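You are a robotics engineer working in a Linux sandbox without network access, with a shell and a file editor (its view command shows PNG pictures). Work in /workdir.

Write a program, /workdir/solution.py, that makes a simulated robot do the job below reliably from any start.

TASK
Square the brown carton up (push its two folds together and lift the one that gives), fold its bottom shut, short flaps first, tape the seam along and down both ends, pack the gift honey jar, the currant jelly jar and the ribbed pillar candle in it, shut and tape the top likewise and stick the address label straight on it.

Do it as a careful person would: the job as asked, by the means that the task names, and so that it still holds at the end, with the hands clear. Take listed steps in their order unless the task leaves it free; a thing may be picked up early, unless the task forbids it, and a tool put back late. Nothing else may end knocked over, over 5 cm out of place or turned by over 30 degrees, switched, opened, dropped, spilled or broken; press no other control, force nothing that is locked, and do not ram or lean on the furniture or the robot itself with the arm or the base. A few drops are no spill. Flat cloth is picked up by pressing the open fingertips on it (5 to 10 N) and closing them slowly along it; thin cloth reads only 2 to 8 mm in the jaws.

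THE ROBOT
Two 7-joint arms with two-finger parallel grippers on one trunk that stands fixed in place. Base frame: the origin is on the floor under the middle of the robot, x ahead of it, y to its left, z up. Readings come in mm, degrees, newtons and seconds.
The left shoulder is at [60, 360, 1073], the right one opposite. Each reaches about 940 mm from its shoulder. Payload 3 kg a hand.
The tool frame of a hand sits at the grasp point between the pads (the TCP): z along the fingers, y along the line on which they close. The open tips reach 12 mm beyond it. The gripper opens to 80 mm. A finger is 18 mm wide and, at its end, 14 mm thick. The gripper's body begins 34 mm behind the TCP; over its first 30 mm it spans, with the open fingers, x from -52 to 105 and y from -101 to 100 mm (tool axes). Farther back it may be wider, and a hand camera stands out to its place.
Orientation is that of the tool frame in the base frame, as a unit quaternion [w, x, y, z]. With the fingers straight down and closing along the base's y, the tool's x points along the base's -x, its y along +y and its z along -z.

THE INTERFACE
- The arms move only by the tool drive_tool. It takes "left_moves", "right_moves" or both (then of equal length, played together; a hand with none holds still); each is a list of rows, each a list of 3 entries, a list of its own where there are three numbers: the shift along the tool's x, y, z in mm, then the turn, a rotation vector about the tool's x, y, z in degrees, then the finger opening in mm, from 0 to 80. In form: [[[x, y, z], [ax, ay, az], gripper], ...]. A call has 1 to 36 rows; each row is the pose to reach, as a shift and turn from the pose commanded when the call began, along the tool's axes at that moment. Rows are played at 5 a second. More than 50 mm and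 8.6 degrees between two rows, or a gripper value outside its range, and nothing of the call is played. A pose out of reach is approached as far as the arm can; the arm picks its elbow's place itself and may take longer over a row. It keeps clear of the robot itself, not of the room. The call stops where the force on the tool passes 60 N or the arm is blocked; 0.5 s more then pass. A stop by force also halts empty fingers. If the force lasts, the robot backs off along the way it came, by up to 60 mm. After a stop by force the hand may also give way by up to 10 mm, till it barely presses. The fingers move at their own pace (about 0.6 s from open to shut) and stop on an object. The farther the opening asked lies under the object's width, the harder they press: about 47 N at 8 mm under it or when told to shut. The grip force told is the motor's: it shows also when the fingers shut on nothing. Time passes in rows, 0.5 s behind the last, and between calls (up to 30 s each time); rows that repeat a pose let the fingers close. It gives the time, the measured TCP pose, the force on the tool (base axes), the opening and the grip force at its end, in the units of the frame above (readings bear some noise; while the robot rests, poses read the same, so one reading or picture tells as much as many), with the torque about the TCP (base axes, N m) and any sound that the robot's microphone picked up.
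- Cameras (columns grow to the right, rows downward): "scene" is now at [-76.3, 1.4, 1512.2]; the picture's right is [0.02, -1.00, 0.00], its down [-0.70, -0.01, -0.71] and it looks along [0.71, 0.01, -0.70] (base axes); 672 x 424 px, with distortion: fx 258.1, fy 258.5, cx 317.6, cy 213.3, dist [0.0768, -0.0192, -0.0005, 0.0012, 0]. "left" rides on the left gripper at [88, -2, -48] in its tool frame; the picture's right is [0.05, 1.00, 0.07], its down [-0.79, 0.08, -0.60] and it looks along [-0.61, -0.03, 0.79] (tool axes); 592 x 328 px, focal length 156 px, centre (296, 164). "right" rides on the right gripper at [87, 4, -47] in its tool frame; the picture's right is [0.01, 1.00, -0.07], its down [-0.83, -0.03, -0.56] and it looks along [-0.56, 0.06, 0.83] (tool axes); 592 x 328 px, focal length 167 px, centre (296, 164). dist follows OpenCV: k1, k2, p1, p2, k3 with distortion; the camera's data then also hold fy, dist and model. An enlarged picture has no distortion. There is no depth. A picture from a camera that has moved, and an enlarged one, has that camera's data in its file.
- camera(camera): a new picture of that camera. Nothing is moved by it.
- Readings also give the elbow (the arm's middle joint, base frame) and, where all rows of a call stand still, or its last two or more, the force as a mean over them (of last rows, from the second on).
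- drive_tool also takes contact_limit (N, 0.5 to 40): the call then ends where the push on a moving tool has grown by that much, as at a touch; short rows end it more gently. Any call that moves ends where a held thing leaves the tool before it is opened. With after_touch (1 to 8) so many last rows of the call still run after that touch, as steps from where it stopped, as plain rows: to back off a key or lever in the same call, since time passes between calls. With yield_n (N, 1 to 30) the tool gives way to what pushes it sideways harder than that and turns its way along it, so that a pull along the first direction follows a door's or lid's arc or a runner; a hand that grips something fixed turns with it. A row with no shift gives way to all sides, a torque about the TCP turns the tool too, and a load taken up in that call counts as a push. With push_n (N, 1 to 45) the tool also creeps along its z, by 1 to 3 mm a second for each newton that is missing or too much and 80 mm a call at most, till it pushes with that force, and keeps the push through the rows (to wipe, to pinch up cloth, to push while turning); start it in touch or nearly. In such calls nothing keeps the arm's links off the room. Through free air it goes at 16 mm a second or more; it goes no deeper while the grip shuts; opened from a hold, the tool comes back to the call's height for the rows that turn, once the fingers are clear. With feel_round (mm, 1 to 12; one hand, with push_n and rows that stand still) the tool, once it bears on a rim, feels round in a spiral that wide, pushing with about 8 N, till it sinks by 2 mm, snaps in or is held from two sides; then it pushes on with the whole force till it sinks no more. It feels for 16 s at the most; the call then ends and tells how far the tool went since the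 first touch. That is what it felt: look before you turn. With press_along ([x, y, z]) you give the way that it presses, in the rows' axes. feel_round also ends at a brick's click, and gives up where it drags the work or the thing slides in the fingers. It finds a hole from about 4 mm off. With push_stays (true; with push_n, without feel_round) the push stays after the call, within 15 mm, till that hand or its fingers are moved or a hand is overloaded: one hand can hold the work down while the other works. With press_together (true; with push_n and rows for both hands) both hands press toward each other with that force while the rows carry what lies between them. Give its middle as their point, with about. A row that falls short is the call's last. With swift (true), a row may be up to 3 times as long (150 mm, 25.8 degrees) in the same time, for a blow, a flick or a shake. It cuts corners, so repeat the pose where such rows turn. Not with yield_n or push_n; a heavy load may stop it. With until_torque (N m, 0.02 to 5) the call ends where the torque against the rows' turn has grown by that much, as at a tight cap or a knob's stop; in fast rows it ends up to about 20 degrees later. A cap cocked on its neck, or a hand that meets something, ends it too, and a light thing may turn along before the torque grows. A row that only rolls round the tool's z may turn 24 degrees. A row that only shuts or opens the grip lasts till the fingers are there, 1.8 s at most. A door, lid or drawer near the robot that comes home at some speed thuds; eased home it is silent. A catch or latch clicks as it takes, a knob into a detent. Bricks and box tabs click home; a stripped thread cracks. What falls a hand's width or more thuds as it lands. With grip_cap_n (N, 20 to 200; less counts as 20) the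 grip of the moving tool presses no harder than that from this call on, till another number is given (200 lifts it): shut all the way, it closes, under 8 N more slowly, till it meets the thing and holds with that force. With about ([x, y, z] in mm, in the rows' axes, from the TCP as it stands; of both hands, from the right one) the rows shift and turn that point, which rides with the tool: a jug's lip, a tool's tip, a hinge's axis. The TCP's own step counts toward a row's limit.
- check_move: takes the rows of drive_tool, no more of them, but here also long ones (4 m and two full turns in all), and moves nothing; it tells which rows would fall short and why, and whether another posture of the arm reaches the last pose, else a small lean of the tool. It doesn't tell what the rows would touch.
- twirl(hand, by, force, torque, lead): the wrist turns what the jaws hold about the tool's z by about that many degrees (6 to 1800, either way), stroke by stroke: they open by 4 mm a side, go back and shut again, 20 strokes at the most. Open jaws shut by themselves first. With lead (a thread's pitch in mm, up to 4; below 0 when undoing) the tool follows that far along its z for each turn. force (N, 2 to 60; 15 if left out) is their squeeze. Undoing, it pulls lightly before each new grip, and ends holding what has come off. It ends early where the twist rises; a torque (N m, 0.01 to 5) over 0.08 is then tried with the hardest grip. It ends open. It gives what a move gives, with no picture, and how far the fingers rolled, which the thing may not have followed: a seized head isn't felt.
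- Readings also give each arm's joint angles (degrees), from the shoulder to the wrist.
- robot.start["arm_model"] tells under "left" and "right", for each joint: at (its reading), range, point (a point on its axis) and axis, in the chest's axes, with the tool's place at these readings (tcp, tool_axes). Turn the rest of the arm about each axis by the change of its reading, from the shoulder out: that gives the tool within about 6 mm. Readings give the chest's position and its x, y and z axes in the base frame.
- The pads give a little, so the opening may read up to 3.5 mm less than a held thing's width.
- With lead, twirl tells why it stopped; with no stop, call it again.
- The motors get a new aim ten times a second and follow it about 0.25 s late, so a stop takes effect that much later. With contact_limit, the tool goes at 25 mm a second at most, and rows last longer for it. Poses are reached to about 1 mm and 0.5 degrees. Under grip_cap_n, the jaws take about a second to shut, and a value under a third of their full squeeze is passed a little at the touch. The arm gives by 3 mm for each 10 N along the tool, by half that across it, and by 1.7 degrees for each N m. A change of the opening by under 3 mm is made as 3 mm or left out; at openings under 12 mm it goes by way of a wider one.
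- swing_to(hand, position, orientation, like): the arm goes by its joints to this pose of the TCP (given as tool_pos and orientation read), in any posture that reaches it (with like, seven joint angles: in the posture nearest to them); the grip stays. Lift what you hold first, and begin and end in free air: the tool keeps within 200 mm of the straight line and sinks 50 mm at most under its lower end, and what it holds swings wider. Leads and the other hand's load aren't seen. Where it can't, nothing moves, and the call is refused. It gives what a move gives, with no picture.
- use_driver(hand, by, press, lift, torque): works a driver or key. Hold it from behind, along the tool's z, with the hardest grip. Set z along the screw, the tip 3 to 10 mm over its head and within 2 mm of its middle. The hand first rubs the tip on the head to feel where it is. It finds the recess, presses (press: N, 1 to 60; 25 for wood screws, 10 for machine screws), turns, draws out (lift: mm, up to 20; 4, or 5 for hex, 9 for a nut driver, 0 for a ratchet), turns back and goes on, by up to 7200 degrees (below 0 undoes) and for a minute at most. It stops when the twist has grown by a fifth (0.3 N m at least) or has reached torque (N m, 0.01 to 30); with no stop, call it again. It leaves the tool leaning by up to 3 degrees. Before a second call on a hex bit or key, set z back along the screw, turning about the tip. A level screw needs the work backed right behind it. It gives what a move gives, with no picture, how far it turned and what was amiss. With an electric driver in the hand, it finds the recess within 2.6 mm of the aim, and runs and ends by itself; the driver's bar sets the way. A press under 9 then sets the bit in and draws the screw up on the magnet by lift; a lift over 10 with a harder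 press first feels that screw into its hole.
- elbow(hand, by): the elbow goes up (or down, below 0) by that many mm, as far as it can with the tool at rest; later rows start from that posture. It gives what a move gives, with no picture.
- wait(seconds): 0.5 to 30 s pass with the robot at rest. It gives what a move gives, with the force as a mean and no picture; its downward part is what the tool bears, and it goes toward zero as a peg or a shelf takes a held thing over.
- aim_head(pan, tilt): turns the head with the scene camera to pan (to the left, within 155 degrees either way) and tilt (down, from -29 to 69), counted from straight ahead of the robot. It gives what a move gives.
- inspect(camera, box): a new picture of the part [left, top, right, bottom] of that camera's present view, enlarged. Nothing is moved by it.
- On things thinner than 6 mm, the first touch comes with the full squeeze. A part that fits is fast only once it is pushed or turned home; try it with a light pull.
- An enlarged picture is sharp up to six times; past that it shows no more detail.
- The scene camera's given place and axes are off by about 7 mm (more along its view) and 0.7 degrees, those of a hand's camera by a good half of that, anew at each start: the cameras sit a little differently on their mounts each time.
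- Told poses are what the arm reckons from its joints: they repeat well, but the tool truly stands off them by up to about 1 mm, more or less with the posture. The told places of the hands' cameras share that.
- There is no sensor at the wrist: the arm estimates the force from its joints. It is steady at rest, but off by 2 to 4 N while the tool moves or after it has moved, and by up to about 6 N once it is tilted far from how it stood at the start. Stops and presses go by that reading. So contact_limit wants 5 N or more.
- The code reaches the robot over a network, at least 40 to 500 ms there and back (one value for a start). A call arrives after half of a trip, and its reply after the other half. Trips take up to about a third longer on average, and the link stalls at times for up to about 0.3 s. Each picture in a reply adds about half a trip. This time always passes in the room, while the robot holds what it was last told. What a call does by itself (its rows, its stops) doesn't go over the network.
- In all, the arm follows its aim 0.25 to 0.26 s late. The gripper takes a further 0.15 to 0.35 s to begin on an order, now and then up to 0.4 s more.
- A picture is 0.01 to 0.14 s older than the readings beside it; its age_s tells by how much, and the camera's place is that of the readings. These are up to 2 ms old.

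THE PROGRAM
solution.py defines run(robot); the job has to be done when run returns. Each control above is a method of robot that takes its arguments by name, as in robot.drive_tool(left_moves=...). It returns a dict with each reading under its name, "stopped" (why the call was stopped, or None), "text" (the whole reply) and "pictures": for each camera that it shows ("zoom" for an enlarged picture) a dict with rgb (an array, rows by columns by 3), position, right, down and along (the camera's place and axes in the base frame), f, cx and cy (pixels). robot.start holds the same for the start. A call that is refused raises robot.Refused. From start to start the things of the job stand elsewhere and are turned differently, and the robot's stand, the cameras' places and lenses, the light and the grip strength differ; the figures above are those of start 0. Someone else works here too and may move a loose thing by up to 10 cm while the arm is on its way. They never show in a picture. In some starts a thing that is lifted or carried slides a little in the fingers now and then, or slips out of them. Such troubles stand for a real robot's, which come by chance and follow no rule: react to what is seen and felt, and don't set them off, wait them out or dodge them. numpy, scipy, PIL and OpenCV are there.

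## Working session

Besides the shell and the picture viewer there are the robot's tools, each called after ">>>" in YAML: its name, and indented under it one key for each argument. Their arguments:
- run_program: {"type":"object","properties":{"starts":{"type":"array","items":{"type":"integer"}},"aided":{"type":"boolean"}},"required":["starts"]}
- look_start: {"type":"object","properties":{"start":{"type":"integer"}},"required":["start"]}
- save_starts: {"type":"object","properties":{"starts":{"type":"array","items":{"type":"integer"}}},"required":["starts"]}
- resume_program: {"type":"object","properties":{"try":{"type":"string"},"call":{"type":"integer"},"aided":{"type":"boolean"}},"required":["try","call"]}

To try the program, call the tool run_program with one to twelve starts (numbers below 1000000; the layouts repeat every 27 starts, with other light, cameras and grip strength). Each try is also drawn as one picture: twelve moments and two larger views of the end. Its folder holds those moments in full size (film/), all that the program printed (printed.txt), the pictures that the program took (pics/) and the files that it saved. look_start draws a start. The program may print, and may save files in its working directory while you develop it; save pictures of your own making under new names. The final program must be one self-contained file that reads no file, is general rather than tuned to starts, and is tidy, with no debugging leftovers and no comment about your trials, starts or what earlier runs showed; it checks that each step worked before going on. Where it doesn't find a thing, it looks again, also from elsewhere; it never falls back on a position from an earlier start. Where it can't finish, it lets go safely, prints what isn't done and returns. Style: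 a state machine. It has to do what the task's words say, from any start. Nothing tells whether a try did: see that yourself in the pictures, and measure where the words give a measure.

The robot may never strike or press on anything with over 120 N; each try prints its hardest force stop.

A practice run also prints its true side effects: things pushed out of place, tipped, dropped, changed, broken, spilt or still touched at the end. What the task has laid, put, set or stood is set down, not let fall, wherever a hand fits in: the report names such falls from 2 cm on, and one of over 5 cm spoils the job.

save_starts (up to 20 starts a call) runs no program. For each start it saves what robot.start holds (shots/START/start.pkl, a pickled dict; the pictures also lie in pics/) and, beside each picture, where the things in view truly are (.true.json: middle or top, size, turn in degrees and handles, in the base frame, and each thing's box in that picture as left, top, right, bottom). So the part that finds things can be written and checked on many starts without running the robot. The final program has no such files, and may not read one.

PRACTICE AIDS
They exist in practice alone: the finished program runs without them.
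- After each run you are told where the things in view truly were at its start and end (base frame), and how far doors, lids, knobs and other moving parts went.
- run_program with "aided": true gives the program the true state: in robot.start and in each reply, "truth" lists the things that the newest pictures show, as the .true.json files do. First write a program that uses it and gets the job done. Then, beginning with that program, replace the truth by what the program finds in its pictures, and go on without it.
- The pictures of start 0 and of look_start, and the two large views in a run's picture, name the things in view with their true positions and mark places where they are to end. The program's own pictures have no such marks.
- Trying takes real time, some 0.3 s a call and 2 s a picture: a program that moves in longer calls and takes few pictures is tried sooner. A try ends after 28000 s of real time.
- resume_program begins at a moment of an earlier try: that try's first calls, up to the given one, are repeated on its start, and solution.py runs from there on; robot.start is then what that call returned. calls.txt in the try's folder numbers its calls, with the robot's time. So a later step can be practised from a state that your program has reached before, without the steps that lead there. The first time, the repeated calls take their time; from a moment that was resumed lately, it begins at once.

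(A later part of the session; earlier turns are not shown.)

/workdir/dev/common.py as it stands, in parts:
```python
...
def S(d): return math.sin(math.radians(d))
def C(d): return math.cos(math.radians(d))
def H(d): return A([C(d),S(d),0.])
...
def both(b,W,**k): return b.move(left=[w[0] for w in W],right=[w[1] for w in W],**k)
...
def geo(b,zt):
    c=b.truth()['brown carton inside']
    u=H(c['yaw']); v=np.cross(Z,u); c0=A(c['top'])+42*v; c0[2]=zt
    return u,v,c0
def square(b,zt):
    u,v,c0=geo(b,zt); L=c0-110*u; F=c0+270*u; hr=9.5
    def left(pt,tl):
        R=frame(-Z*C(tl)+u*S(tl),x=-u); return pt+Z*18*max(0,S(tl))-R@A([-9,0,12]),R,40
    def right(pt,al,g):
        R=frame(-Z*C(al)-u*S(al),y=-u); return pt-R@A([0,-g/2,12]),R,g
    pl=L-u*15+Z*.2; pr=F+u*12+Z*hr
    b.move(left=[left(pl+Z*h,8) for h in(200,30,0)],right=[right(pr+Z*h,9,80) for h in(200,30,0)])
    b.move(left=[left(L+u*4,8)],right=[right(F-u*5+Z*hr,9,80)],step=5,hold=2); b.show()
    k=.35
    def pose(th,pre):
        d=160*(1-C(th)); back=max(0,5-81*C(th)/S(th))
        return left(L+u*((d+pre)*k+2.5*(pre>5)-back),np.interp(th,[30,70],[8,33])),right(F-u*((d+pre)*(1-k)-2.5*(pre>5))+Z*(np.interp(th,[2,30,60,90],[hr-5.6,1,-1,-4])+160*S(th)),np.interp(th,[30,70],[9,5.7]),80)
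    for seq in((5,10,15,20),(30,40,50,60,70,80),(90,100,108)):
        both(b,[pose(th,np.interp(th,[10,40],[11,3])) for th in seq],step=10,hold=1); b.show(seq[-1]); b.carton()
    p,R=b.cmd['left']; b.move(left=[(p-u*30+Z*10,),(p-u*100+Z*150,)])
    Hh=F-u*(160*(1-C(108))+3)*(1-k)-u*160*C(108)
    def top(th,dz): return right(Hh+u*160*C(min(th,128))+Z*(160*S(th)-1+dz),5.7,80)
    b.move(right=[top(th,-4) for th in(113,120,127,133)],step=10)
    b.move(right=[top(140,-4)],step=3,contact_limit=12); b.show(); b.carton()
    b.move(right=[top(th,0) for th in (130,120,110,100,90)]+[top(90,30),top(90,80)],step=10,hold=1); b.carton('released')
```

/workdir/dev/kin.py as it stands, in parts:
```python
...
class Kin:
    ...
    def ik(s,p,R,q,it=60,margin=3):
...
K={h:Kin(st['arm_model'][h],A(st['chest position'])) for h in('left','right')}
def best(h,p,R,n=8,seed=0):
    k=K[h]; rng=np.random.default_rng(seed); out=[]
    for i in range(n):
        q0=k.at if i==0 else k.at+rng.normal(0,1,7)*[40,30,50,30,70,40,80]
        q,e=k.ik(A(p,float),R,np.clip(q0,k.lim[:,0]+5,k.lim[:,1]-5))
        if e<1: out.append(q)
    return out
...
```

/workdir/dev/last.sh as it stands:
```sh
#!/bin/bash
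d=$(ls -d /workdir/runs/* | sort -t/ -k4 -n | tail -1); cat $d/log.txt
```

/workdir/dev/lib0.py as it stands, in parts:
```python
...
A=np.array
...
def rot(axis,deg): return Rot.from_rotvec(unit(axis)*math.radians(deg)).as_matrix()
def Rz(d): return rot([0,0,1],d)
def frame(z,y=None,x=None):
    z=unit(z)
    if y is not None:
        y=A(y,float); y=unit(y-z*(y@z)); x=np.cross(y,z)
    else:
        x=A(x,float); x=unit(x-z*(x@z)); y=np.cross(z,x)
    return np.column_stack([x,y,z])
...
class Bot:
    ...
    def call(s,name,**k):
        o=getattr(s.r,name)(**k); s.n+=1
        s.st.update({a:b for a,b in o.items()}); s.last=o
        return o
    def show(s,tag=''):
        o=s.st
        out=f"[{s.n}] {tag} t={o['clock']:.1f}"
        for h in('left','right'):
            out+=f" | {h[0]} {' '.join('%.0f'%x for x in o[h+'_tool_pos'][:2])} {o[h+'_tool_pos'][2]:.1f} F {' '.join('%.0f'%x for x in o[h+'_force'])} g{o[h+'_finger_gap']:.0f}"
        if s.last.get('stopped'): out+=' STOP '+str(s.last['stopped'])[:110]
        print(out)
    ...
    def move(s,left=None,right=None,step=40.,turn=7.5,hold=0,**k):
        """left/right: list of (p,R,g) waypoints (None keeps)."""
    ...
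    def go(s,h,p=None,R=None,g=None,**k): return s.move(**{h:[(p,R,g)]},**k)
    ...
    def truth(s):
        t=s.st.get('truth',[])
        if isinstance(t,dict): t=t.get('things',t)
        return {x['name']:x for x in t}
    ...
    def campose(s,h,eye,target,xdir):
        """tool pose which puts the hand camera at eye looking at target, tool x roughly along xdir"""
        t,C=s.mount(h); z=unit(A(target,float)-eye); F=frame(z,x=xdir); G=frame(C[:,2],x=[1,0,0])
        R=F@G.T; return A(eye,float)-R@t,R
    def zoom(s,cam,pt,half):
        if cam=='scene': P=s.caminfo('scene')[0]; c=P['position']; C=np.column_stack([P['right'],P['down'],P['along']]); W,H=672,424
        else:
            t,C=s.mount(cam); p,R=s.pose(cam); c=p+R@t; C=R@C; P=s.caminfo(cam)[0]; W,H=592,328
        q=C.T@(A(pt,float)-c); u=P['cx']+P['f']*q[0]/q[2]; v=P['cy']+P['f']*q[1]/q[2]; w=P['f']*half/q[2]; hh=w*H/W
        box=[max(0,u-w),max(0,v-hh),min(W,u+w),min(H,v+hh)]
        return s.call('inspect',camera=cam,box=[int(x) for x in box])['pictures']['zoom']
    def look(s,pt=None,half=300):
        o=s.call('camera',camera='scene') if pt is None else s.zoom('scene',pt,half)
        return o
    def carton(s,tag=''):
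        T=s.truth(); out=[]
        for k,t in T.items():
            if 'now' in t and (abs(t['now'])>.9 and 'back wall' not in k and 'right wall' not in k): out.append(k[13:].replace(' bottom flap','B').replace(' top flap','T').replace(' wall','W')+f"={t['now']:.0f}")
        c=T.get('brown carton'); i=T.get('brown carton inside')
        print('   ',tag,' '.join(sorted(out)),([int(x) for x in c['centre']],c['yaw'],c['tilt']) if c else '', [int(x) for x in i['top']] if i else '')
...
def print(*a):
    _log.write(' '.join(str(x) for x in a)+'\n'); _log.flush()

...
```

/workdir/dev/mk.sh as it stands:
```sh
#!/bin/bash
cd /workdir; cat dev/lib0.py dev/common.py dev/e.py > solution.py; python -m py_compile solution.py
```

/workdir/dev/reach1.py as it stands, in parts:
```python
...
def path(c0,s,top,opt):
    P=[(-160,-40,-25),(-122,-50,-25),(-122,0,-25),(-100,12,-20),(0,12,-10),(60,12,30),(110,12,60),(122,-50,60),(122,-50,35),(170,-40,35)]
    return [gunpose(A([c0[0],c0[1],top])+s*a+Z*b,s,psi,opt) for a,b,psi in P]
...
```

```bash
cd /workdir && dev/last.sh | cut -c1-160
```

```text
     leftW=83 ([696, -153, 732], -86.0, 0) [654, -156, 814]
[4] top t=34.1 | l 675 142 895.6 F 1 0 -0 g40 | r 697 -172 908.4 F -0 -0 1 g30 STOP stopped in row 6 (right hand): the force on the tool changed by as much as w
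     leftW=82 ([696, -153, 732], -86.0, 0) [654, -156, 814]
    [-2.  -1.8  4.5]
     leftW=79 ([709, -143, 732], -86.0, 0) [667, -146, 814]
    [ 1.3 -0.8  0. ]
     leftW=74 ([689, -131, 732], -87.0, 0) [647, -133, 814]
    [-1.6 -0.9 -0.6]
     leftW=74 ([689, -131, 732], -87.0, 0) [647, -133, 814]
[12] wall tip t=48.8 | l 683 -19 874.9 F 0 2 -0 g30 | r 697 -271 874.7 F 1 -5 0 g30
     leftW=67 ([688, -113, 749], -87.0, 9) [645, -102, 830]
    [-1.4 -0.4 -2.2]
     leftW=66 ([688, -107, 747], -87.0, 8) [645, -98, 828]
    [-0.3 -1.6 -1.4]
     leftW=66 ([687, -105, 746], -87.0, 8) [644, -97, 827]
    [-2.2 -1.7 -0.7]
     leftW=65 ([687, -103, 746], -87.0, 8) [644, -95, 827]
[21] wall pad t=63.6 | l 683 -18 875.5 F 0 1 0 g30 | r 695 -227 901.4 F 0 -2 0 g80 STOP stopped in row 8 (right hand): the force on the tool changed by as much 
     leftW=66 ([687, -82, 732], -87.0, 0) [645, -84, 814]
    [-0.9 -3.7 -1.1]
     leftW=66 ([691, -82, 732], -84.0, 0) [650, -87, 814]
    [ 3.  -3.4 -1.3]
     leftW=66 ([684, -83, 732], -91.0, 0) [642, -82, 814]
    [-1.6 -2.7 -0.1]
     leftW=66 ([688, -82, 732], -87.0, 0) [646, -84, 814]
```

```bash
cd /workdir
cat > dev/reach2.py <<'EOF'
import sys; sys.path.insert(0,'/workdir/dev')
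from kin import *
import builtins,warnings; print=builtins.print; warnings.simplefilter('ignore')
np.set_printoptions(suppress=True,precision=0,linewidth=200)
exec(open('/workdir/dev/common.py').read())
def margin(h,W,n=10):
    k=K[h]; bm=-99; bq=None
    for q in best(h,*W[0],n=n):
        m=99; qq=q
        for p,R in W:
            qq,e=k.ik(p,R,qq); m=min(m,-e if e>1 else min((qq-k.lim[:,0]).min(),(k.lim[:,1]-qq).min(),qq[3]-30))
        if m>bm: bm=m; bq=(q,qq)
    return round(bm),bq
if __name__=='__main__':
  zt=740
  for yaw in(-90,-60):
    u=H(yaw); v=np.cross(Z,u); c=A([690,-150,zt])
    for name,p0,R0 in [('long g%d s%d'%(g,s),c-v*118+Z*160,frame(Rz(g)@v,y=Z*s)) for g in(0,25) for s in(1,-1)]+[('short p%d s%d'%(pt,s),c-v*115+u*111+Z*100,frame(v*C(pt)-Z*S(pt),y=u*s)) for pt in(20,30,40) for s in(1,-1)]:
        W=[(p0+(Z*130+v*100)*t,rot(u,-90*t)@R0) for t in np.linspace(0,1,7)]
        print(yaw,name,*margin('right',W))
  u=H(-90); v=np.cross(Z,u); c=A([690,-100,zt])
  for lean in(35,45):
   for s in(1,-1):
    for h,sg in(('left',-1),('right',1)):
        p0=c-v*70+u*sg*105+Z*130; R0=frame(v*C(lean)-u*sg*S(lean),x=Z*s)
        W=[(p0+(Z*40+v*70)*t,rot(u,-90*t)@R0) for t in np.linspace(0,1,7)]
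        print('cradle',lean,s,h,*margin(h,W))
EOF
python dev/reach2.py
```

```text
-90 long g0 s1 -32 (array([  21.,   21.,   11.,  145., -148.,   80., -101.]), array([ -37.,   90.,  110.,   97.,  -89.,  110., -205.]))
-90 long g0 s-1 13 (array([   6.,   23.,   25.,  146., -151.,   83.,   75.]), array([-12.,  23.,  36.,  99., -15.,  63., -62.]))
-90 long g25 s1 -49 (array([ -48.,   42.,   59.,  146.,  160.,   70., -120.]), array([ 40.,  19., -29., 104.,  40.,  60.,  81.]))
-90 long g25 s-1 -99 None
-90 short p20 s1 -99 None
-90 short p20 s-1 -99 None
-90 short p30 s1 3 (array([ -17.,   20.,   28.,  142., -161.,   43.,  -18.]), array([ -14.,   43.,   32.,   74.,  -14.,   98., -162.]))
-90 short p30 s-1 -99 None
-90 short p40 s1 15 (array([ -51.,   33.,   57.,  140., -149.,   37.,  -46.]), array([ -17.,   59.,   49.,   55.,  -26.,  117., -156.]))
-90 short p40 s-1 13 (array([-74., -86., 110., 140., 149.,  39., -63.]), array([-143.,  -68.,  112.,   52.,   51.,  126.,  -13.]))
-60 long g0 s1 6 (array([  8.,  19.,   1., 148., 158.,  78., -85.]), array([26., 19., -9., 99.,  3., 62., 76.]))
-60 long g0 s-1 -99 None
-60 long g25 s1 35 (array([-27.,  26.,  26., 139., 118.,  72., -80.]), array([-4., 25., 19., 93., 17., 72., 67.]))
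-60 long g25 s-1 5 (array([ 110.,  -94., -124.,  127.,  -95.,  -26., -109.]), array([ 137.,  -53., -104.,   92.,  -27.,   75.,  -86.]))
-60 short p20 s1 -53 (array([ 18.,  28., -18., 133., 144.,  57.,  20.]), array([  54.,   93., -108.,   76.,   81.,  117.,  116.]))
-60 short p20 s-1 23 (array([ -23.,   29.,   21.,  131.,  141.,   46., -174.]), array([ 21.,  44., -16.,  68.,   3.,  89., -23.]))
-60 short p30 s1 -60 (array([  3.,  25.,  -2., 129., 138.,  39.,  20.]), array([  49.,   96., -113.,   67.,   79.,  125.,  116.]))
-60 short p30 s-1 15 (array([ -19.,   27.,   20.,  127.,  139.,   33., -168.]), array([ 20.,  57., -18.,  45.,   4., 107., -23.]))
-60 short p40 s1 -68 (array([ -3.,  25.,   8., 124., 131.,  23.,  26.]), array([  45.,   95., -115.,   57.,   75.,  131.,  116.]))
-60 short p40 s-1 -23 (array([-49.,  49.,  48., 138.,  -8., -30., -46.]), array([ 19.,  61., -15.,  38.,  -2., 118., -23.]))
cradle 35 1 left -99 None
cradle 35 1 right -99 None
cradle 35 -1 left -99 None
cradle 35 -1 right 9 (array([  23.,   29.,  -15.,  140.,  155.,   82., -168.]), array([ 21.,  30., -16., 105.,  55.,  56., -29.]))
cradle 45 1 left -87 (array([ -1.,  39.,  28., 123., 155.,  64.,  -7.]), array([-18.,  70.,  68.,  78., 146., -29.,  37.]))
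cradle 45 1 right -99 None
cradle 45 -1 left -99 None
cradle 45 -1 right 24 (array([  15.,   30.,  -11.,  137.,  140.,   83., -167.]), array([ 17.,  31., -15., 105.,  64.,  62., -36.]))
```

```bash
cd /workdir && cat >> dev/common.py <<'EOF'
def gunframe(s,psi):
    X=-Z*C(psi)-s*S(psi); Y=-s*C(psi)+Z*S(psi); return np.column_stack([X,Y,np.cross(X,Y)])
ROLLER=A([142,-54,0.])
def gunstate(b):
    t=b.truth().get('red tape gun')
    if t: print('    gun',t['centre'],t['yaw'],t['tilt'],t.get('handles'))
    for k,t in b.truth().items():
        if 'tape' in k and 'gun' not in k: print('   ',t)
EOF
cat > dev/e.py <<'EOF'
def run(robot):
    b=Bot(robot); zt=b.truth()['brown carton inside']['top'][2]-83
    u,v,c0=geo(b,zt)
    G=Rz(49); g0=A([784,-457,768.]); GX=-55
    hold=A([GX,-18,0.]); Rg=np.diag([-1,1,-1.])
    p=g0+G@hold; R=G@Rg
    Rl=frame(-Z*C(25)+u*S(25),x=u); pl=c0-u*70+Z*25
    b.move(right=[(p+Z*150,R,60),(p+Z*40,R,60)],left=[(pl+Z*150,Rl,30),(pl+Z*20,Rl,30)])
    b.go('left',pl-Z*10,step=2,contact_limit=12)
    b.go('right',p,step=10); b.call('camera',camera='right'); b.go('right',g=0,hold=3); b.show('grasp'); print(b.st['right_grasp_force'])
    b.go('right',p+Z*60,step=15,hold=3); b.show('lifted'); print(b.st['right_torque']); b.look(g0+Z*60,200); gunstate(b)
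    s=H(150)
    def pose(c,psi):
        F=gunframe(s,psi); return c+F@(hold-ROLLER),F@Rg,0
    c=c0+u*215+v*40+Z*(12+12)
    b.go('right',p+Z*250)
    b.move(right=[pose(c+Z*80,20)],hold=2); b.show('upright'); print(b.st['right_joint angles'],b.st['right_torque']); b.look(c+Z*150,300); gunstate(b)
    b.move(right=[pose(c+Z*20,20)],hold=2); b.look(c+Z*20,110)
    o=b.move(right=[pose(c-Z*15,20)],step=2,contact_limit=6); b.show('touch'); print(o['text'][-300:])
    pp,RR=b.pose('right'); cc=pp+RR@Rg@(ROLLER-hold); print('roller',cc-c); c[2]=cc[2]
    b.move(right=[pose(c-Z*5,20)],step=2,hold=2); b.show('press'); b.look(c+Z*20,110)
    for d in(30,60,90):
        o=b.move(right=[pose(c+s*d-Z*5,20)],step=8,hold=1); b.show(d); print(b.st['right_torque'],[l for l in o['text'].split('\n') if 'sound' in l.lower() or 'hear' in l.lower()])
    c=c+s*90; b.look(c+Z*20,130); gunstate(b); b.carton()
EOF
dev/mk.sh
```

```text
(no output)
```

>>> run_program:
  starts: [18]
  aided: true

```text
start 18: the program ran to its end; ended at 36 s after 19 calls; force stops 0; side effects: parcel left is still touched; parcel gun is still touched; picture: runs/029_start18/film.png
truly, at the start (base frame, mm): brown carton middle [665.0, -23.0, 740.0], turned -82.0 degrees; gift honey jar middle [597.0, 284.0, 774.0], turned -7.0 degrees; brown carton inside top [623.0, -29.0, 822.0], turned -82.0 degrees; currant jelly jar middle [688.0, 265.0, 774.0], turned 118.0 degrees; ribbed pillar candle middle [762.0, 195.0, 769.0], turned -109.0 degrees; address label middle [863.0, 104.0, 814.0], turned -89.0 degrees; brown carton back bottom flap middle [600.0, -194.0, 750.0], turned to 0.0 degrees (shut 90.0, open 0.0); brown carton front bottom flap middle [577.0, -36.0, 740.0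], turned to 0.0 degrees (shut 90.0, open 0.0); brown carton left bottom flap middle [576.0, -5.0, 747.0], turned to 0.0 degrees (shut 90.0, open 0.0); brown carton back wall middle [688.0, -181.0, 750.0], turned to 178.0 degrees (shut 90.0, open 0.0); brown carton left wall middle [660.0, 7.0, 747.0], turned to 2.0 degrees (shut 90.0, open 0.0); brown carton back top flap middle [775.0, -168.0, 750.0], turned to 0.0 degrees (shut 90.0, open 0.0); brown carton left top flap middle [744.0, 19.0, 747.0], turned to 0.0 degrees (shut 90.0, open 0.0); brown carton front top flap middle [753.0, -10.0, 740.0], turned to 0.0 degrees (shut 90.0, open 0.0); parcel string ball middle [775.0, 404.0, 769.0], turned -121.0 degrees
truly, at the end (base frame, mm): brown carton middle [665.0, -23.0, 741.0], turned -82.0 degrees; gift honey jar middle [597.0, 284.0, 774.0], turned -7.0 degrees; brown carton inside top [623.0, -29.0, 823.0], turned -82.0 degrees; currant jelly jar middle [688.0, 265.0, 774.0], turned 118.0 degrees; ribbed pillar candle middle [762.0, 195.0, 769.0], turned -109.0 degrees; address label middle [863.0, 104.0, 814.0], turned -89.0 degrees; brown carton left wall middle [660.0, 7.0, 748.0], turned to 2.0 degrees (shut 90.0, open 0.0); red tape gun middle [659.0, -187.0, 913.0], turned -30.0 degrees; brown carton left top flap middle [745.0, 19.0, 748.0], turned to 0.0 degrees (shut 90.0, open 0.0); brown carton left bottom flap middle [576.0, -5.0, 748.0], turned to 0.0 degrees (shut 90.0, open 0.0); brown carton front top flap middle [753.0, -10.0, 741.0], turned to 0.0 degrees (shut 90.0, open 0.0); brown carton front bottom flap middle [577.0, -35.0, 741.0], turned to 0.0 degrees (shut 90.0, open 0.0); brown carton back bottom flap middle [600.0, -194.0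, 749.0], turned to 0.0 degrees (shut 90.0, open 0.0); brown carton back wall middle [687.0, -181.0, 749.0], turned to 178.0 degrees (shut 90.0, open 0.0); label feeder middle [889.0, 104.0, 776.0], turned -89.0 degrees; brown carton back top flap middle [775.0, -168.0, 749.0], turned to 0.0 degrees (shut 90.0, open 0.0)
truly, parts that move: brown carton back bottom flap turns from 90 (shut) to 0 (open) degrees: 0 at the start, 0 to 0 on the way, 0 at the end; brown carton front bottom flap turns from 90 (shut) to 0 (open) degrees: 0 at the start, 0 to 0 on the way, 0 at the end; brown carton left bottom flap turns from 90 (shut) to 0 (open) degrees: 0 at the start, 0 to 0 on the way, 0 at the end; brown carton back wall turns from 90 (shut) to 0 (open) degrees: 178 at the start, 178 to 178 on the way, 178 at the end; brown carton left wall turns from 90 (shut) to 0 (open) degrees: 2 at the start, 2 to 2 on the way, 2 at the end; brown carton back top flap turns from 90 (shut) to 0 (open) degrees: 0 at the start, 0 to 0 on the way, 0 at the end; brown carton left top flap turns from 90 (shut) to 0 (open) degrees: 0 at the start, 0 to 0 on the way, 0 at the end; brown carton front top flap turns from 90 (shut) to 0 (open) degrees: 0 at the start, 0 to 0 on the way, 0 at the end
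```

```bash
cd /workdir && dev/last.sh | cut -c1-230 && python dev/mont.py -c 3 -w 560 all
```

```text
[5] grasp t=12.3 | l 656 46 762.3 F -0 1 1 g30 | r 762 -511 767.8 F -0 -0 0 g22
41.4
[6] lifted t=14.4 | l 656 46 762.3 F -0 1 1 g30 | r 762 -511 827.7 F 0 0 -4 g22
[-0.24, 0.28, 0.06]
    gun [785.0, -457.0, 828.0] 49.0 0 [[737.0, -539.0, 827.0]]
[9] upright t=22.1 | l 656 46 762.3 F -0 1 1 g30 | r 707 -214 1040.5 F -3 -1 -6 g22
[-17.8, 20.2, 18.5, 119.2, 109.8, 66.4, 16.1] [0.75, 0.16, -0.37]
    gun [737.0, -231.0, 994.0] -30.0 90 [[696.0, -207.0, 1077.0]]
[13] touch t=27.9 | l 656 46 762.8 F 1 1 0 g30 | r 708 -214 959.8 F -2 -0 -4 g22 STOP stopped in row 14 (right hand): the force on the tool changed by as much as was asked; the commanded pose now 
.0]
chest position: [0.1, 0.1, 1073.1]
chest axes: [[1.0, 0.0, -0.0001], [0.0, 1.0, 0.0], [0.0001, 0.0, 1.0]]
head pan, tilt: [4.8, 42.3]
stopped in row 14 (right hand): the force on the tool changed by as much as was asked; the commanded pose now lies on the row's line, as far along as the tool got
roller [ 2.24046867  0.1921144  -0.7304453 ]
[14] press t=29.6 | l 656 46 765.1 F -0 2 4 g30 | r 705 -213 957.7 F -3 -0 4 g22
[16] 30 t=31.7 | l 656 46 765.0 F 0 2 4 g30 | r 679 -199 957.7 F -3 -2 5 g22
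[0.51, -0.38, -0.42] []
[17] 60 t=33.5 | l 656 46 764.6 F 1 2 3 g30 | r 654 -184 958.0 F -2 -2 5 g22
[0.47, -0.39, -0.37] []
[18] 90 t=35.2 | l 656 46 763.8 F 1 2 2 g30 | r 628 -169 958.4 F 0 -1 6 g22
[0.56, -0.42, -0.18] []
    gun [659.0, -187.0, 913.0] -30.0 90 [[615.0, -162.0, 994.0]]
     leftW=2 ([665, -23, 741], -82.0, 0) [623, -29, 823]
/workdir/runs/029_start18 (1680, 702) ['005_right.png', '009_zoom.png', '013_zoom.png', '015_zoom.png', '019_zoom.png', '024_zoom.png']
```

View /tmp/m.png

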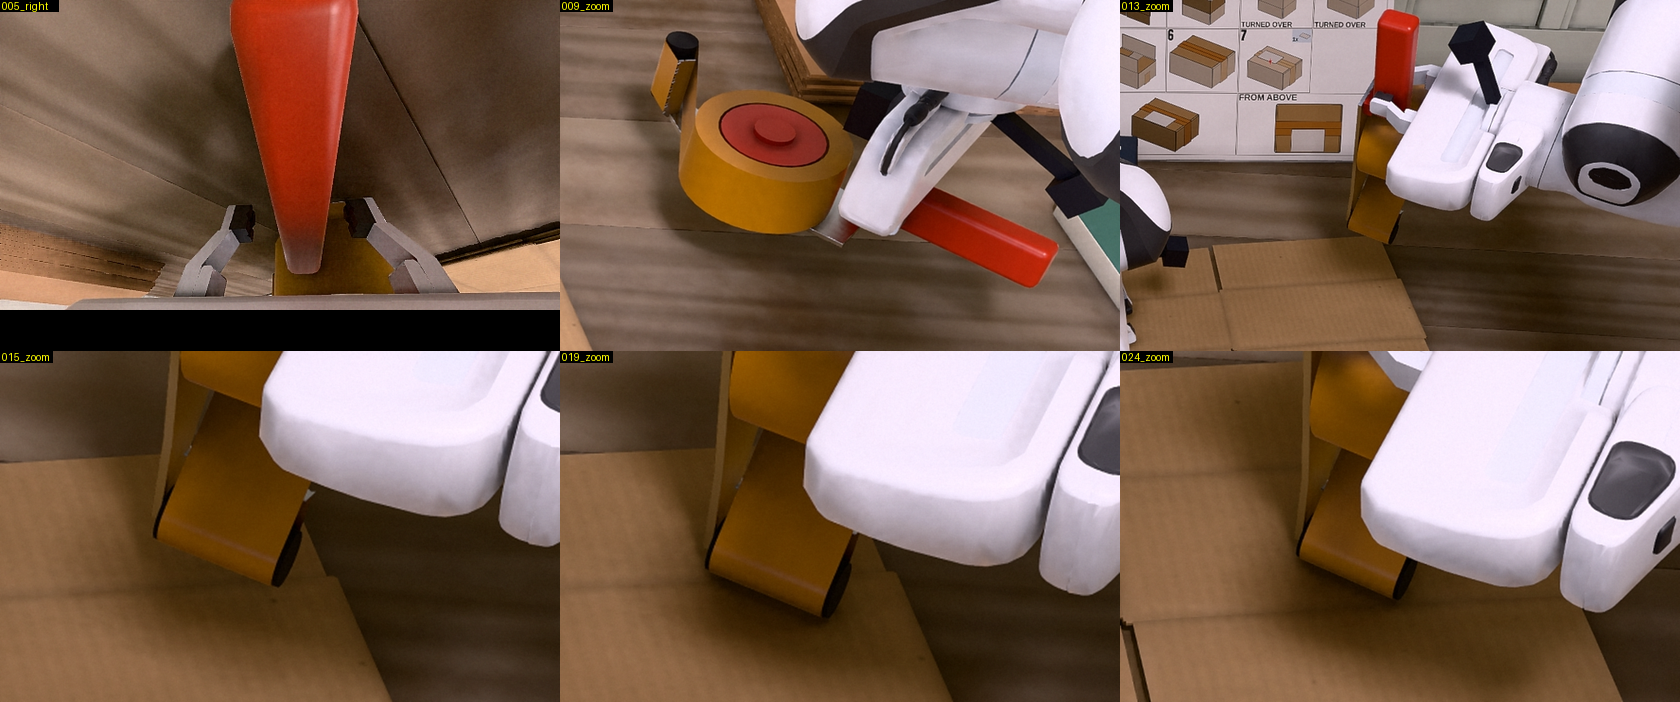

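```bash
cd /workdir && cat > dev/e.py <<'EOF'
def run(robot):
    b=Bot(robot); b.grip['right']=0
    p,R=b.pose('right'); Rg=np.diag([-1,1,-1.]); hold=A([-55,-18,0.]); c=p+R@Rg@(ROLLER-hold)
    pl,Rl=b.pose('left'); b.go('left',pl+A([0,40,80]))
    e,Re=b.campose('left',c+A([60,190,130]),c+A([40,-20,0]),A([0,0,1.])); b.go('left',e,Re); b.zoom('left',c+A([40,-20,10]),120)
    for dz in(15,60):
        o=b.go('right',p+Z*dz,step=8,hold=1); b.show(dz); b.zoom('left',c+A([40,-20,30]),140); gunstate(b)
    o=b.go('right',p+A([0,-200,100]),step=20,hold=1); b.show(); b.look(c,250); b.carton()
EOF
dev/mk.sh
```

```text
(no output)
```

>>> resume_program:
  try: "029_start18"
  call: 19
  aided: true

```text
start 18: the program ran to its end; ended at 49 s after 11 calls; force stops 0; side effects: parcel gun is still touched; parcel label is still touched; picture: runs/030_start18/film.png
truly, at the start (base frame, mm): brown carton middle [665.0, -23.0, 740.0], turned -82.0 degrees; gift honey jar middle [597.0, 284.0, 774.0], turned -7.0 degrees; brown carton inside top [623.0, -29.0, 822.0], turned -82.0 degrees; currant jelly jar middle [688.0, 265.0, 774.0], turned 118.0 degrees; ribbed pillar candle middle [762.0, 195.0, 769.0], turned -109.0 degrees; address label middle [863.0, 104.0, 814.0], turned -89.0 degrees; brown carton back bottom flap middle [600.0, -194.0, 750.0], turned to 0.0 degrees (shut 90.0, open 0.0); brown carton front bottom flap middle [577.0, -36.0, 740.0], turned to 0.0 degrees (shut 90.0, open 0.0); brown carton left bottom flap middle [576.0, -5.0, 747.0], turned to 0.0 degrees (shut 90.0, open 0.0); brown carton back wall middle [688.0, -181.0, 750.0], turned to 178.0 degrees (shut 90.0, open 0.0); brown carton left wall middle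 [660.0, 7.0, 747.0], turned to 2.0 degrees (shut 90.0, open 0.0); brown carton back top flap middle [775.0, -168.0, 750.0], turned to 0.0 degrees (shut 90.0, open 0.0); brown carton left top flap middle [744.0, 19.0, 747.0], turned to 0.0 degrees (shut 90.0, open 0.0); brown carton front top flap middle [753.0, -10.0, 740.0], turned to 0.0 degrees (shut 90.0, open 0.0); parcel string ball middle [775.0, 404.0, 769.0], turned -121.0 degrees
truly, at the end (base frame, mm): brown carton middle [665.0, -23.0, 740.0], turned -82.0 degrees; gift honey jar middle [597.0, 284.0, 774.0], turned -7.0 degrees; brown carton inside top [623.0, -29.0, 822.0], turned -82.0 degrees; currant jelly jar middle [688.0, 266.0, 774.0], turned 118.0 degrees; ribbed pillar candle middle [762.0, 195.0, 769.0], turned -109.0 degrees; address label middle [864.0, 102.0, 820.0], turned -88.0 degrees; red tape gun middle [660.0, -387.0, 1007.0], turned -31.0 degrees; brown carton front top flap middle [753.0, -10.0, 740.0], turned to -0.0 degrees (shut 90.0, open 0.0); brown carton left top flap middle [744.0, 19.0, 747.0], turned to 0.0 degrees (shut 90.0, open 0.0); brown carton left wall middle [660.0, 7.0, 747.0], turned to 2.0 degrees (shut 90.0, open 0.0); brown carton front bottom flap middle [577.0, -35.0, 740.0], turned to -0.0 degrees (shut 90.0, open 0.0); brown carton left bottom flap middle [576.0, -5.0, 747.0], turned to 0.0 degrees (shut 90.0, open 0.0); brown carton back top flap middle [775.0, -168.0, 750.0], turned to 0.0 degrees (shut 90.0, open 0.0); brown carton back wall middle [687.0, -181.0, 750.0], turned to 178.0 degrees (shut 90.0, open 0.0); brown carton back bottom flap middle [600.0, -194.0, 750.0], turned to 0.0 degrees (shut 90.0, open 0.0); brown carton right bottom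 flap middle [608.0, -223.0, 743.0], turned to 0.0 degrees (shut 90.0, open 0.0)
truly, parts that move: brown carton back bottom flap turns from 90 (shut) to 0 (open) degrees: 0 at the start, 0 to 0 on the way, 0 at the end; brown carton front bottom flap turns from 90 (shut) to 0 (open) degrees: 0 at the start, 0 to 0 on the way, -0 at the end; brown carton left bottom flap turns from 90 (shut) to 0 (open) degrees: 0 at the start, 0 to 0 on the way, 0 at the end; brown carton back wall turns from 90 (shut) to 0 (open) degrees: 178 at the start, 178 to 178 on the way, 178 at the end; brown carton left wall turns from 90 (shut) to 0 (open) degrees: 2 at the start, 2 to 2 on the way, 2 at the end; brown carton back top flap turns from 90 (shut) to 0 (open) degrees: 0 at the start, 0 to 0 on the way, 0 at the end; brown carton left top flap turns from 90 (shut) to 0 (open) degrees: 0 at the start, 0 to 0 on the way, 0 at the end; brown carton front top flap turns from 90 (shut) to 0 (open) degrees: 0 at the start, 0 to 0 on the way, -0 at the end
```

```bash
cd /workdir && dev/last.sh | cut -c1-230 && python dev/mont.py -c 2 -w 560 last5
```

```text
[5] 15 t=42.3 | l 713 -36 810.1 F -22 15 19 g30 | r 627 -168 969.0 F -2 -1 -5 g22
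    gun [657.0, -186.0, 923.0] -31.0 90 [[616.0, -161.0, 1005.0]]
[7] 60 t=44.8 | l 713 -36 810.0 F -22 15 19 g30 | r 628 -169 1014.4 F -3 -0 -5 g22
    gun [658.0, -186.0, 968.0] -31.0 90 [[616.0, -162.0, 1050.0]]
[9]  t=48.3 | l 713 -37 810.2 F -22 15 19 g30 | r 630 -370 1053.6 F -2 -1 -5 g22
     leftW=2 ([665, -23, 740], -82.0, 0) [623, -29, 822]
/workdir/runs/030_start18 (1120, 1014) ['030_zoom.png', '032_zoom.png', '034_zoom.png', '037_scene.png', '038_zoom.png']
```

View /tmp/m.png

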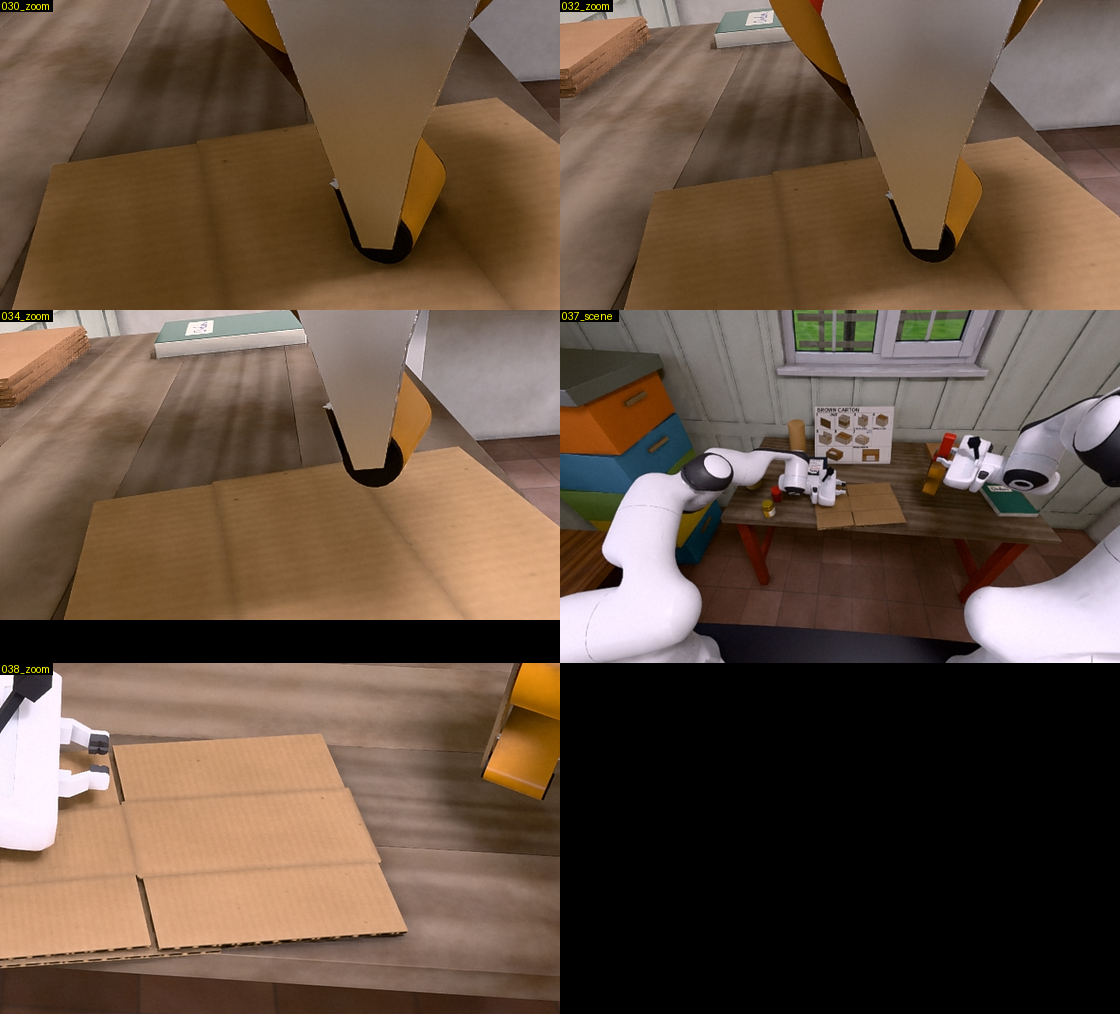

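```bash
cd /workdir
cat > dev/reach1.py <<'EOF'
import sys; sys.path.insert(0,'/workdir/dev')
from reach2 import *
def gunpose(c,s,psi,opt,gx,beta):
    F=gunframe(s,psi); Rg=rot([0,1,0],-beta)@np.diag([-opt,opt,-1.])
    return c+F@(A([gx,-18,0])-ROLLER),F@Rg
def path(c0,s,top,*a):
    P=[(-150,-45,-25),(-126,-50,-25),(-126,0,-25),(-100,12,-20),(0,12,-10),(60,12,30),(110,12,60),(126,-50,60),(126,-50,35),(160,-40,35)]
    return [gunpose(A([c0[0],c0[1],top])+s*x+Z*z,s,psi,*a) for x,z,psi in P]
print(gunpose(A([0,0,0]),H(90),0,1,-55,30)[1][:,2]*100)
for opt,gx,beta in((1,-55,0),(1,-55,15),(1,-85,30),(-1,-55,25)):
  for al in(105,120,135,150,165):
    out=[]
    for c0 in((660,-60),(660,-200),(720,-130)):
        for top in(918,840): out.append(margin('right',path(c0,H(al),top,opt,gx,beta),6)[0])
    print(opt,gx,beta,al,out)
EOF
python dev/reach1.py
```

```text
[ 87.  -0. -50.]
1 -55 0 105 [-31, -52, -44, -71, -45, -58]
1 -55 0 120 [-48, -53, -37, -34, -64, -43]
1 -55 0 135 [-55, -45, -56, -11, -54, -12]
1 -55 0 150 [3, 5, 10, 12, 8, -99]
1 -55 0 165 [-99, -99, -99, -99, -99, -99]
1 -55 15 105 [6, -53, 9, 4, 8, 3]
1 -55 15 120 [5, -9, -19, -42, 3, -27]
1 -55 15 135 [-20, -63, -45, -80, -33, -63]
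1 -55 15 150 [-67, -48, -14, -8, -99, -99]
1 -55 15 165 [-99, -99, -99, -99, -99, -99]
1 -85 30 105 [3, 4, 26, 7, 12, 5]
1 -85 30 120 [13, 7, 17, 7, 7, 6]
1 -85 30 135 [13, 6, 4, -19, 5, 4]
1 -85 30 150 [5, -21, -99, -51, -99, -99]
1 -85 30 165 [-99, -99, -99, -99, -99, -99]
-1 -55 25 105 [-70, 5, 4, 4, -46, 8]
-1 -55 25 120 [5, 10, 7, 4, 7, 7]
-1 -55 25 135 [6, -19, -8, -44, 4, -38]
-1 -55 25 150 [5, -60, -32, -81, -99, -99]
-1 -55 25 165 [-99, -99, -99, -99, -99, -99]
```

```bash
cd /workdir && python - <<'EOF'
s=open('dev/common.py').read()
i=s.index('def square(b,zt):'); j=s.index('def gunframe')
s=s[:i]+'''def square(b,zt,spot,yaw1):
    u0,v0,c0=geo(b,zt); yaw0=math.degrees(math.atan2(u0[1],u0[0])); hr=9.5
    def left(u,pt,tl):
        R=frame(-Z*C(tl)+u*S(tl),x=-u); return pt+Z*18*max(0,S(tl))-R@A([-9,0,12]),R,40
    def right(u,pt,al):
        R=frame(-Z*C(al)-u*S(al),y=-u); return pt-R@A([0,-40,12]),R,80
    u=u0; L=c0-110*u; F=c0+270*u
    pl=L-u*15+Z*.2; pr=F+u*12+Z*hr
    b.move(left=[left(u,pl+Z*h,8) for h in(200,30,0)],right=[right(u,pr+Z*h,9) for h in(200,30,0)])
    b.move(left=[left(u,L+u*4,8)],right=[right(u,F-u*5+Z*hr,9)],step=5,hold=2); b.show()
    c1=A([spot[0],spot[1],zt])
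    def pose(th):
        k=np.interp(th,[30,100],[0,1]); u=H(yaw0+(yaw1-yaw0)*k); L=c0+(c1-c0)*k-110*u
        pre=np.interp(th,[10,40],[11,3]); back=max(0,5-81*C(th)/S(th))
        return left(u,L+u*(pre*.5-back),np.interp(th,[30,70],[8,33])),right(u,L+u*(220+160*C(th)-pre*.5)+Z*(np.interp(th,[2,30,60,90],[hr-5.6,1,-1,-4])+160*S(th)),np.interp(th,[30,70],[9,5.7]))
    for seq in((5,10,15,20,30),(40,50,60,70,80),(90,100,108)):
        both(b,[pose(th) for th in seq],step=12,hold=1); b.show(seq[-1]); b.carton()
    u=H(yaw1); p,R=b.cmd['left']; b.move(left=[(p-u*30+Z*10,),(p-u*100+Z*200,)])
    Hh=c1+u*108.5
    def top(th,dz): return right(u,Hh+u*160*C(min(th,128))+Z*(160*S(th)-1+dz),5.7)
    b.move(right=[top(th,-4) for th in(113,120,127,133)],step=10)
    for i in range(2):
        b.move(right=[top(141,-4)],step=3,contact_limit=14); b.show(); b.carton()
        b.move(right=[top(th,0) for th in (130,120,110,100,90)]+[top(90,30),top(90,80)],step=10,hold=1); b.carton('released'); break
def standup(b,zt,spot,yaw2):
    u,v,c0=geo(b,zt); T=b.truth(); th=T['brown carton left wall']['now'] if 'brown carton left wall' in T else 85
    e=c0+u*163*C(th)-v*130+Z*(2+163*S(th)); R0=frame(Rz(20)@v,y=Z); p0=e+v*12
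    b.move(right=[(p0-R0[:,2]*70+Z*120,R0,40),(p0-R0[:,2]*45,R0,40)]); b.show('pre'); print(b.st['right_joint angles'])
    b.go('right',p0,step=15); b.go('right',g=0,hold=4,grip_cap_n=25); b.show('pinch'); b.carton(); print(b.st['right_grasp_force'])
    u2=H(yaw2); v2=np.cross(Z,u2); p2=A([spot[0],spot[1],zt+260-12])+v2*81.5
    yaw=math.degrees(math.atan2(u[1],u[0])); W=[]
    for t in np.linspace(0,1,13)[1:]:
        a=90*t; p=p0+(p2-p0)*t; p[2]=zt+248*S(a)+165*C(a)+np.interp(t,[0,.2,1],[10,45,30])
        W.append((p,Rz((yaw2-yaw)*t)@rot(u,-a)@R0,0))
    b.move(right=W,hold=2); b.show('up'); b.carton(); b.look(p2-Z*100,300); print(b.st['right_joint angles'])
    b.go('right',p2,step=6,hold=1); b.show('down'); b.carton()
    b.go('right',g=30,hold=3); b.go('right',p2+Z*60); b.carton(); b.look(p2-Z*100,300)
'''+s[j:]
open('dev/common.py','w').write(s)
EOF
cat > dev/e.py <<'EOF'
def run(robot):
    b=Bot(robot); zt=b.truth()['brown carton inside']['top'][2]-83
    square(b,zt,(660,-110),-60); b.look(A([660,-110,800]),350)
    standup(b,zt,(670,-130),-40)
EOF
dev/mk.sh
```

```text
(no output)
```

>>> run_program:
  starts: [9]
  aided: true

```text
start 9: the program ran to its end; ended at 46 s after 19 calls; force stops 0; side effects: none; picture: runs/031_start9/film.png
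truly, at the start (base frame, mm): gift honey jar middle [807.0, 313.0, 765.0], turned -30.0 degrees; brown carton inside top [646.0, -42.0, 814.0], turned -86.0 degrees; currant jelly jar middle [709.0, 159.0, 765.0], turned -72.0 degrees; ribbed pillar candle middle [638.0, 315.0, 760.0], turned -141.0 degrees; address label middle [903.0, 125.0, 805.0], turned -94.0 degrees; brown carton front bottom flap middle [599.0, -45.0, 732.0], turned to 0.0 degrees (shut 90.0, open 0.0); brown carton left bottom flap middle [601.0, -15.0, 739.0], turned to 0.0 degrees (shut 90.0, open 0.0); brown carton back bottom flap middle [611.0, -205.0, 741.0], turned to 0.0 degrees (shut 90.0, open 0.0); brown carton left wall middle [686.0, -9.0, 739.0], turned to 2.0 degrees (shut 90.0, open 0.0); brown carton back wall middle [699.0, -198.0, 741.0], turned to 178.0 degrees (shut 90.0, open 0.0); brown carton left top flap middle [770.0, -3.0, 739.0], turned to 0.0 degrees (shut 90.0, open 0.0); brown carton front top flap middle [776.0, -32.0, 732.0], turned to 0.0 degrees (shut 90.0, open 0.0); brown carton back top flap middle [788.0, -192.0, 741.0], turned to 0.0 degrees (shut 90.0, open 0.0); parcel string ball middle [789.0, 449.0, 760.0], turned -117.0 degrees
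truly, at the end (base frame, mm): brown carton middle [602.0, -179.0, 859.0], turned -40.0 degrees; gift honey jar middle [807.0, 313.0, 765.0], turned -30.0 degrees; brown carton inside top [654.0, -116.0, 901.0], turned -40.0 degrees; currant jelly jar middle [709.0, 159.0, 765.0], turned -72.0 degrees; ribbed pillar candle middle [638.0, 315.0, 760.0], turned -141.0 degrees; address label middle [903.0, 125.0, 805.0], turned -94.0 degrees; brown carton back bottom flap middle [721.0, -68.0, 948.0], turned to 0.5 degrees (shut 90.0, open 0.0); brown carton right bottom flap middle [747.0, -195.0, 944.0], turned to -0.0 degrees (shut 90.0, open 0.0); brown carton left bottom flap middle [576.0, -51.0, 944.0], turned to 0.0 degrees (shut 90.0, open 0.0); brown carton back wall middle [721.0, -67.0, 859.0], turned to 97.3 degrees (shut 90.0, open 0.0); brown carton front bottom flap middle [602.0, -179.0, 948.0], turned to 0.2 degrees (shut 90.0, open 0.0); brown carton left wall middle [576.0, -51.0, 859.0], turned to 82.7 degrees (shut 90.0, open 0.0); brown carton right wall middle [747.0, -195.0, 859.0], turned to 82.7 degrees (shut 90.0, open 0.0); brown carton left top flap middle [576.0, -51.0, 774.0], turned to 0.0 degrees (shut 90.0, open 0.0); brown carton back top flap middle [721.0, -67.0, 770.0], turned to 0.1 degrees (shut 90.0, open 0.0); brown carton right top flap middle [747.0, -195.0, 774.0], turned to -0.0 degrees (shut 90.0, open 0.0)
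truly, parts that move: brown carton front bottom flap turns from 90 (shut) to 0 (open) degrees: 0 at the start, 0 to 0.2 on the way, 0.2 at the end; brown carton left bottom flap turns from 90 (shut) to 0 (open) degrees: 0 at the start, 0 to 0 on the way, 0 at the end; brown carton back bottom flap turns from 90 (shut) to 0 (open) degrees: 0 at the start, -2.8 to 0.9 on the way, 0.5 at the end; brown carton left wall turns from 90 (shut) to 0 (open) degrees: 2 at the start, 2 to 135 on the way, 82.7 at the end; brown carton back wall turns from 90 (shut) to 0 (open) degrees: 178 at the start, 45 to 178 on the way, 97.3 at the end; brown carton left top flap turns from 90 (shut) to 0 (open) degrees: 0 at the start, 0 to 0 on the way, 0 at the end; brown carton front top flap turns from 90 (shut) to 0 (open) degrees: 0 at the start, 0 to 0.1 on the way, 0.1 at the end; brown carton back top flap turns from 90 (shut) to 0 (open) degrees: 0 at the start, 0 to 0.1 on the way, 0.1 at the end
```

```bash
cd /workdir && dev/last.sh | cut -c1-200 && python dev/mont.py -c 3 -w 500 all
```

```text
[2]  t=6.3 | l 681 81 744.8 F -1 8 2 g40 | r 704 -270 758.2 F 1 -8 -2 g80
[3] 30 t=9.2 | l 681 82 744.4 F -1 7 2 g40 | r 702 -249 830.4 F 1 -8 -1 g80
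     leftW=29  [646, -42, 814]
[4] 80 t=12.1 | l 620 25 745.6 F -2 6 -1 g40 | r 707 -181 906.5 F 1 -5 8 g80
     leftW=82  [631, -109, 817]
[5] 108 t=14.2 | l 582 24 745.8 F 1 1 -1 g40 | r 670 -126 897.9 F 0 -1 4 g80
     leftW=113  [630, -140, 814]
[8]  t=20.2 | l 533 110 945.6 F 1 1 0 g40 | r 646 -85 864.3 F -0 -0 4 g80 STOP stopped in row 5 (right hand): the force on the tool changed by as much as was asked; the commanded pose now l
     leftW=135  [632, -142, 814]
    released leftW=83  [646, -167, 814]
[11] pre t=30.0 | l 533 110 945.7 F 1 1 -0 g40 | r 561 -257 892.3 F -0 -1 1 g40
[-11.1, 22.3, 3.4, 145.2, 121.0, 82.8, -78.9]
[13] pinch t=34.8 | l 533 110 945.6 F 0 1 -1 g40 | r 590 -223 893.0 F 0 -1 4 g3
     leftW=83 ([683, -146, 732], -60.0, 0) [647, -167, 814]
23.8
[14] up t=40.8 | l 533 110 945.5 F 0 0 -0 g40 | r 723 -70 1007.0 F -1 0 -2 g3
     backB=-3 leftW=83 ([604, -177, 879], -40.0, 87) [655, -117, 926]
[15.9, 44.8, 4.7, 60.7, 15.0, 85.7, 56.8]
[16] down t=42.9 | l 533 110 945.6 F 0 1 -0 g40 | r 723 -69 978.2 F -1 2 2 g3
     leftW=83 ([602, -179, 860], -40.0, 90) [655, -117, 902]
     leftW=83 ([602, -179, 859], -40.0, 90) [654, -116, 901]
/workdir/runs/031_start9 (1500, 313) ['014_zoom.png', '021_zoom.png', '026_zoom.png']
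```

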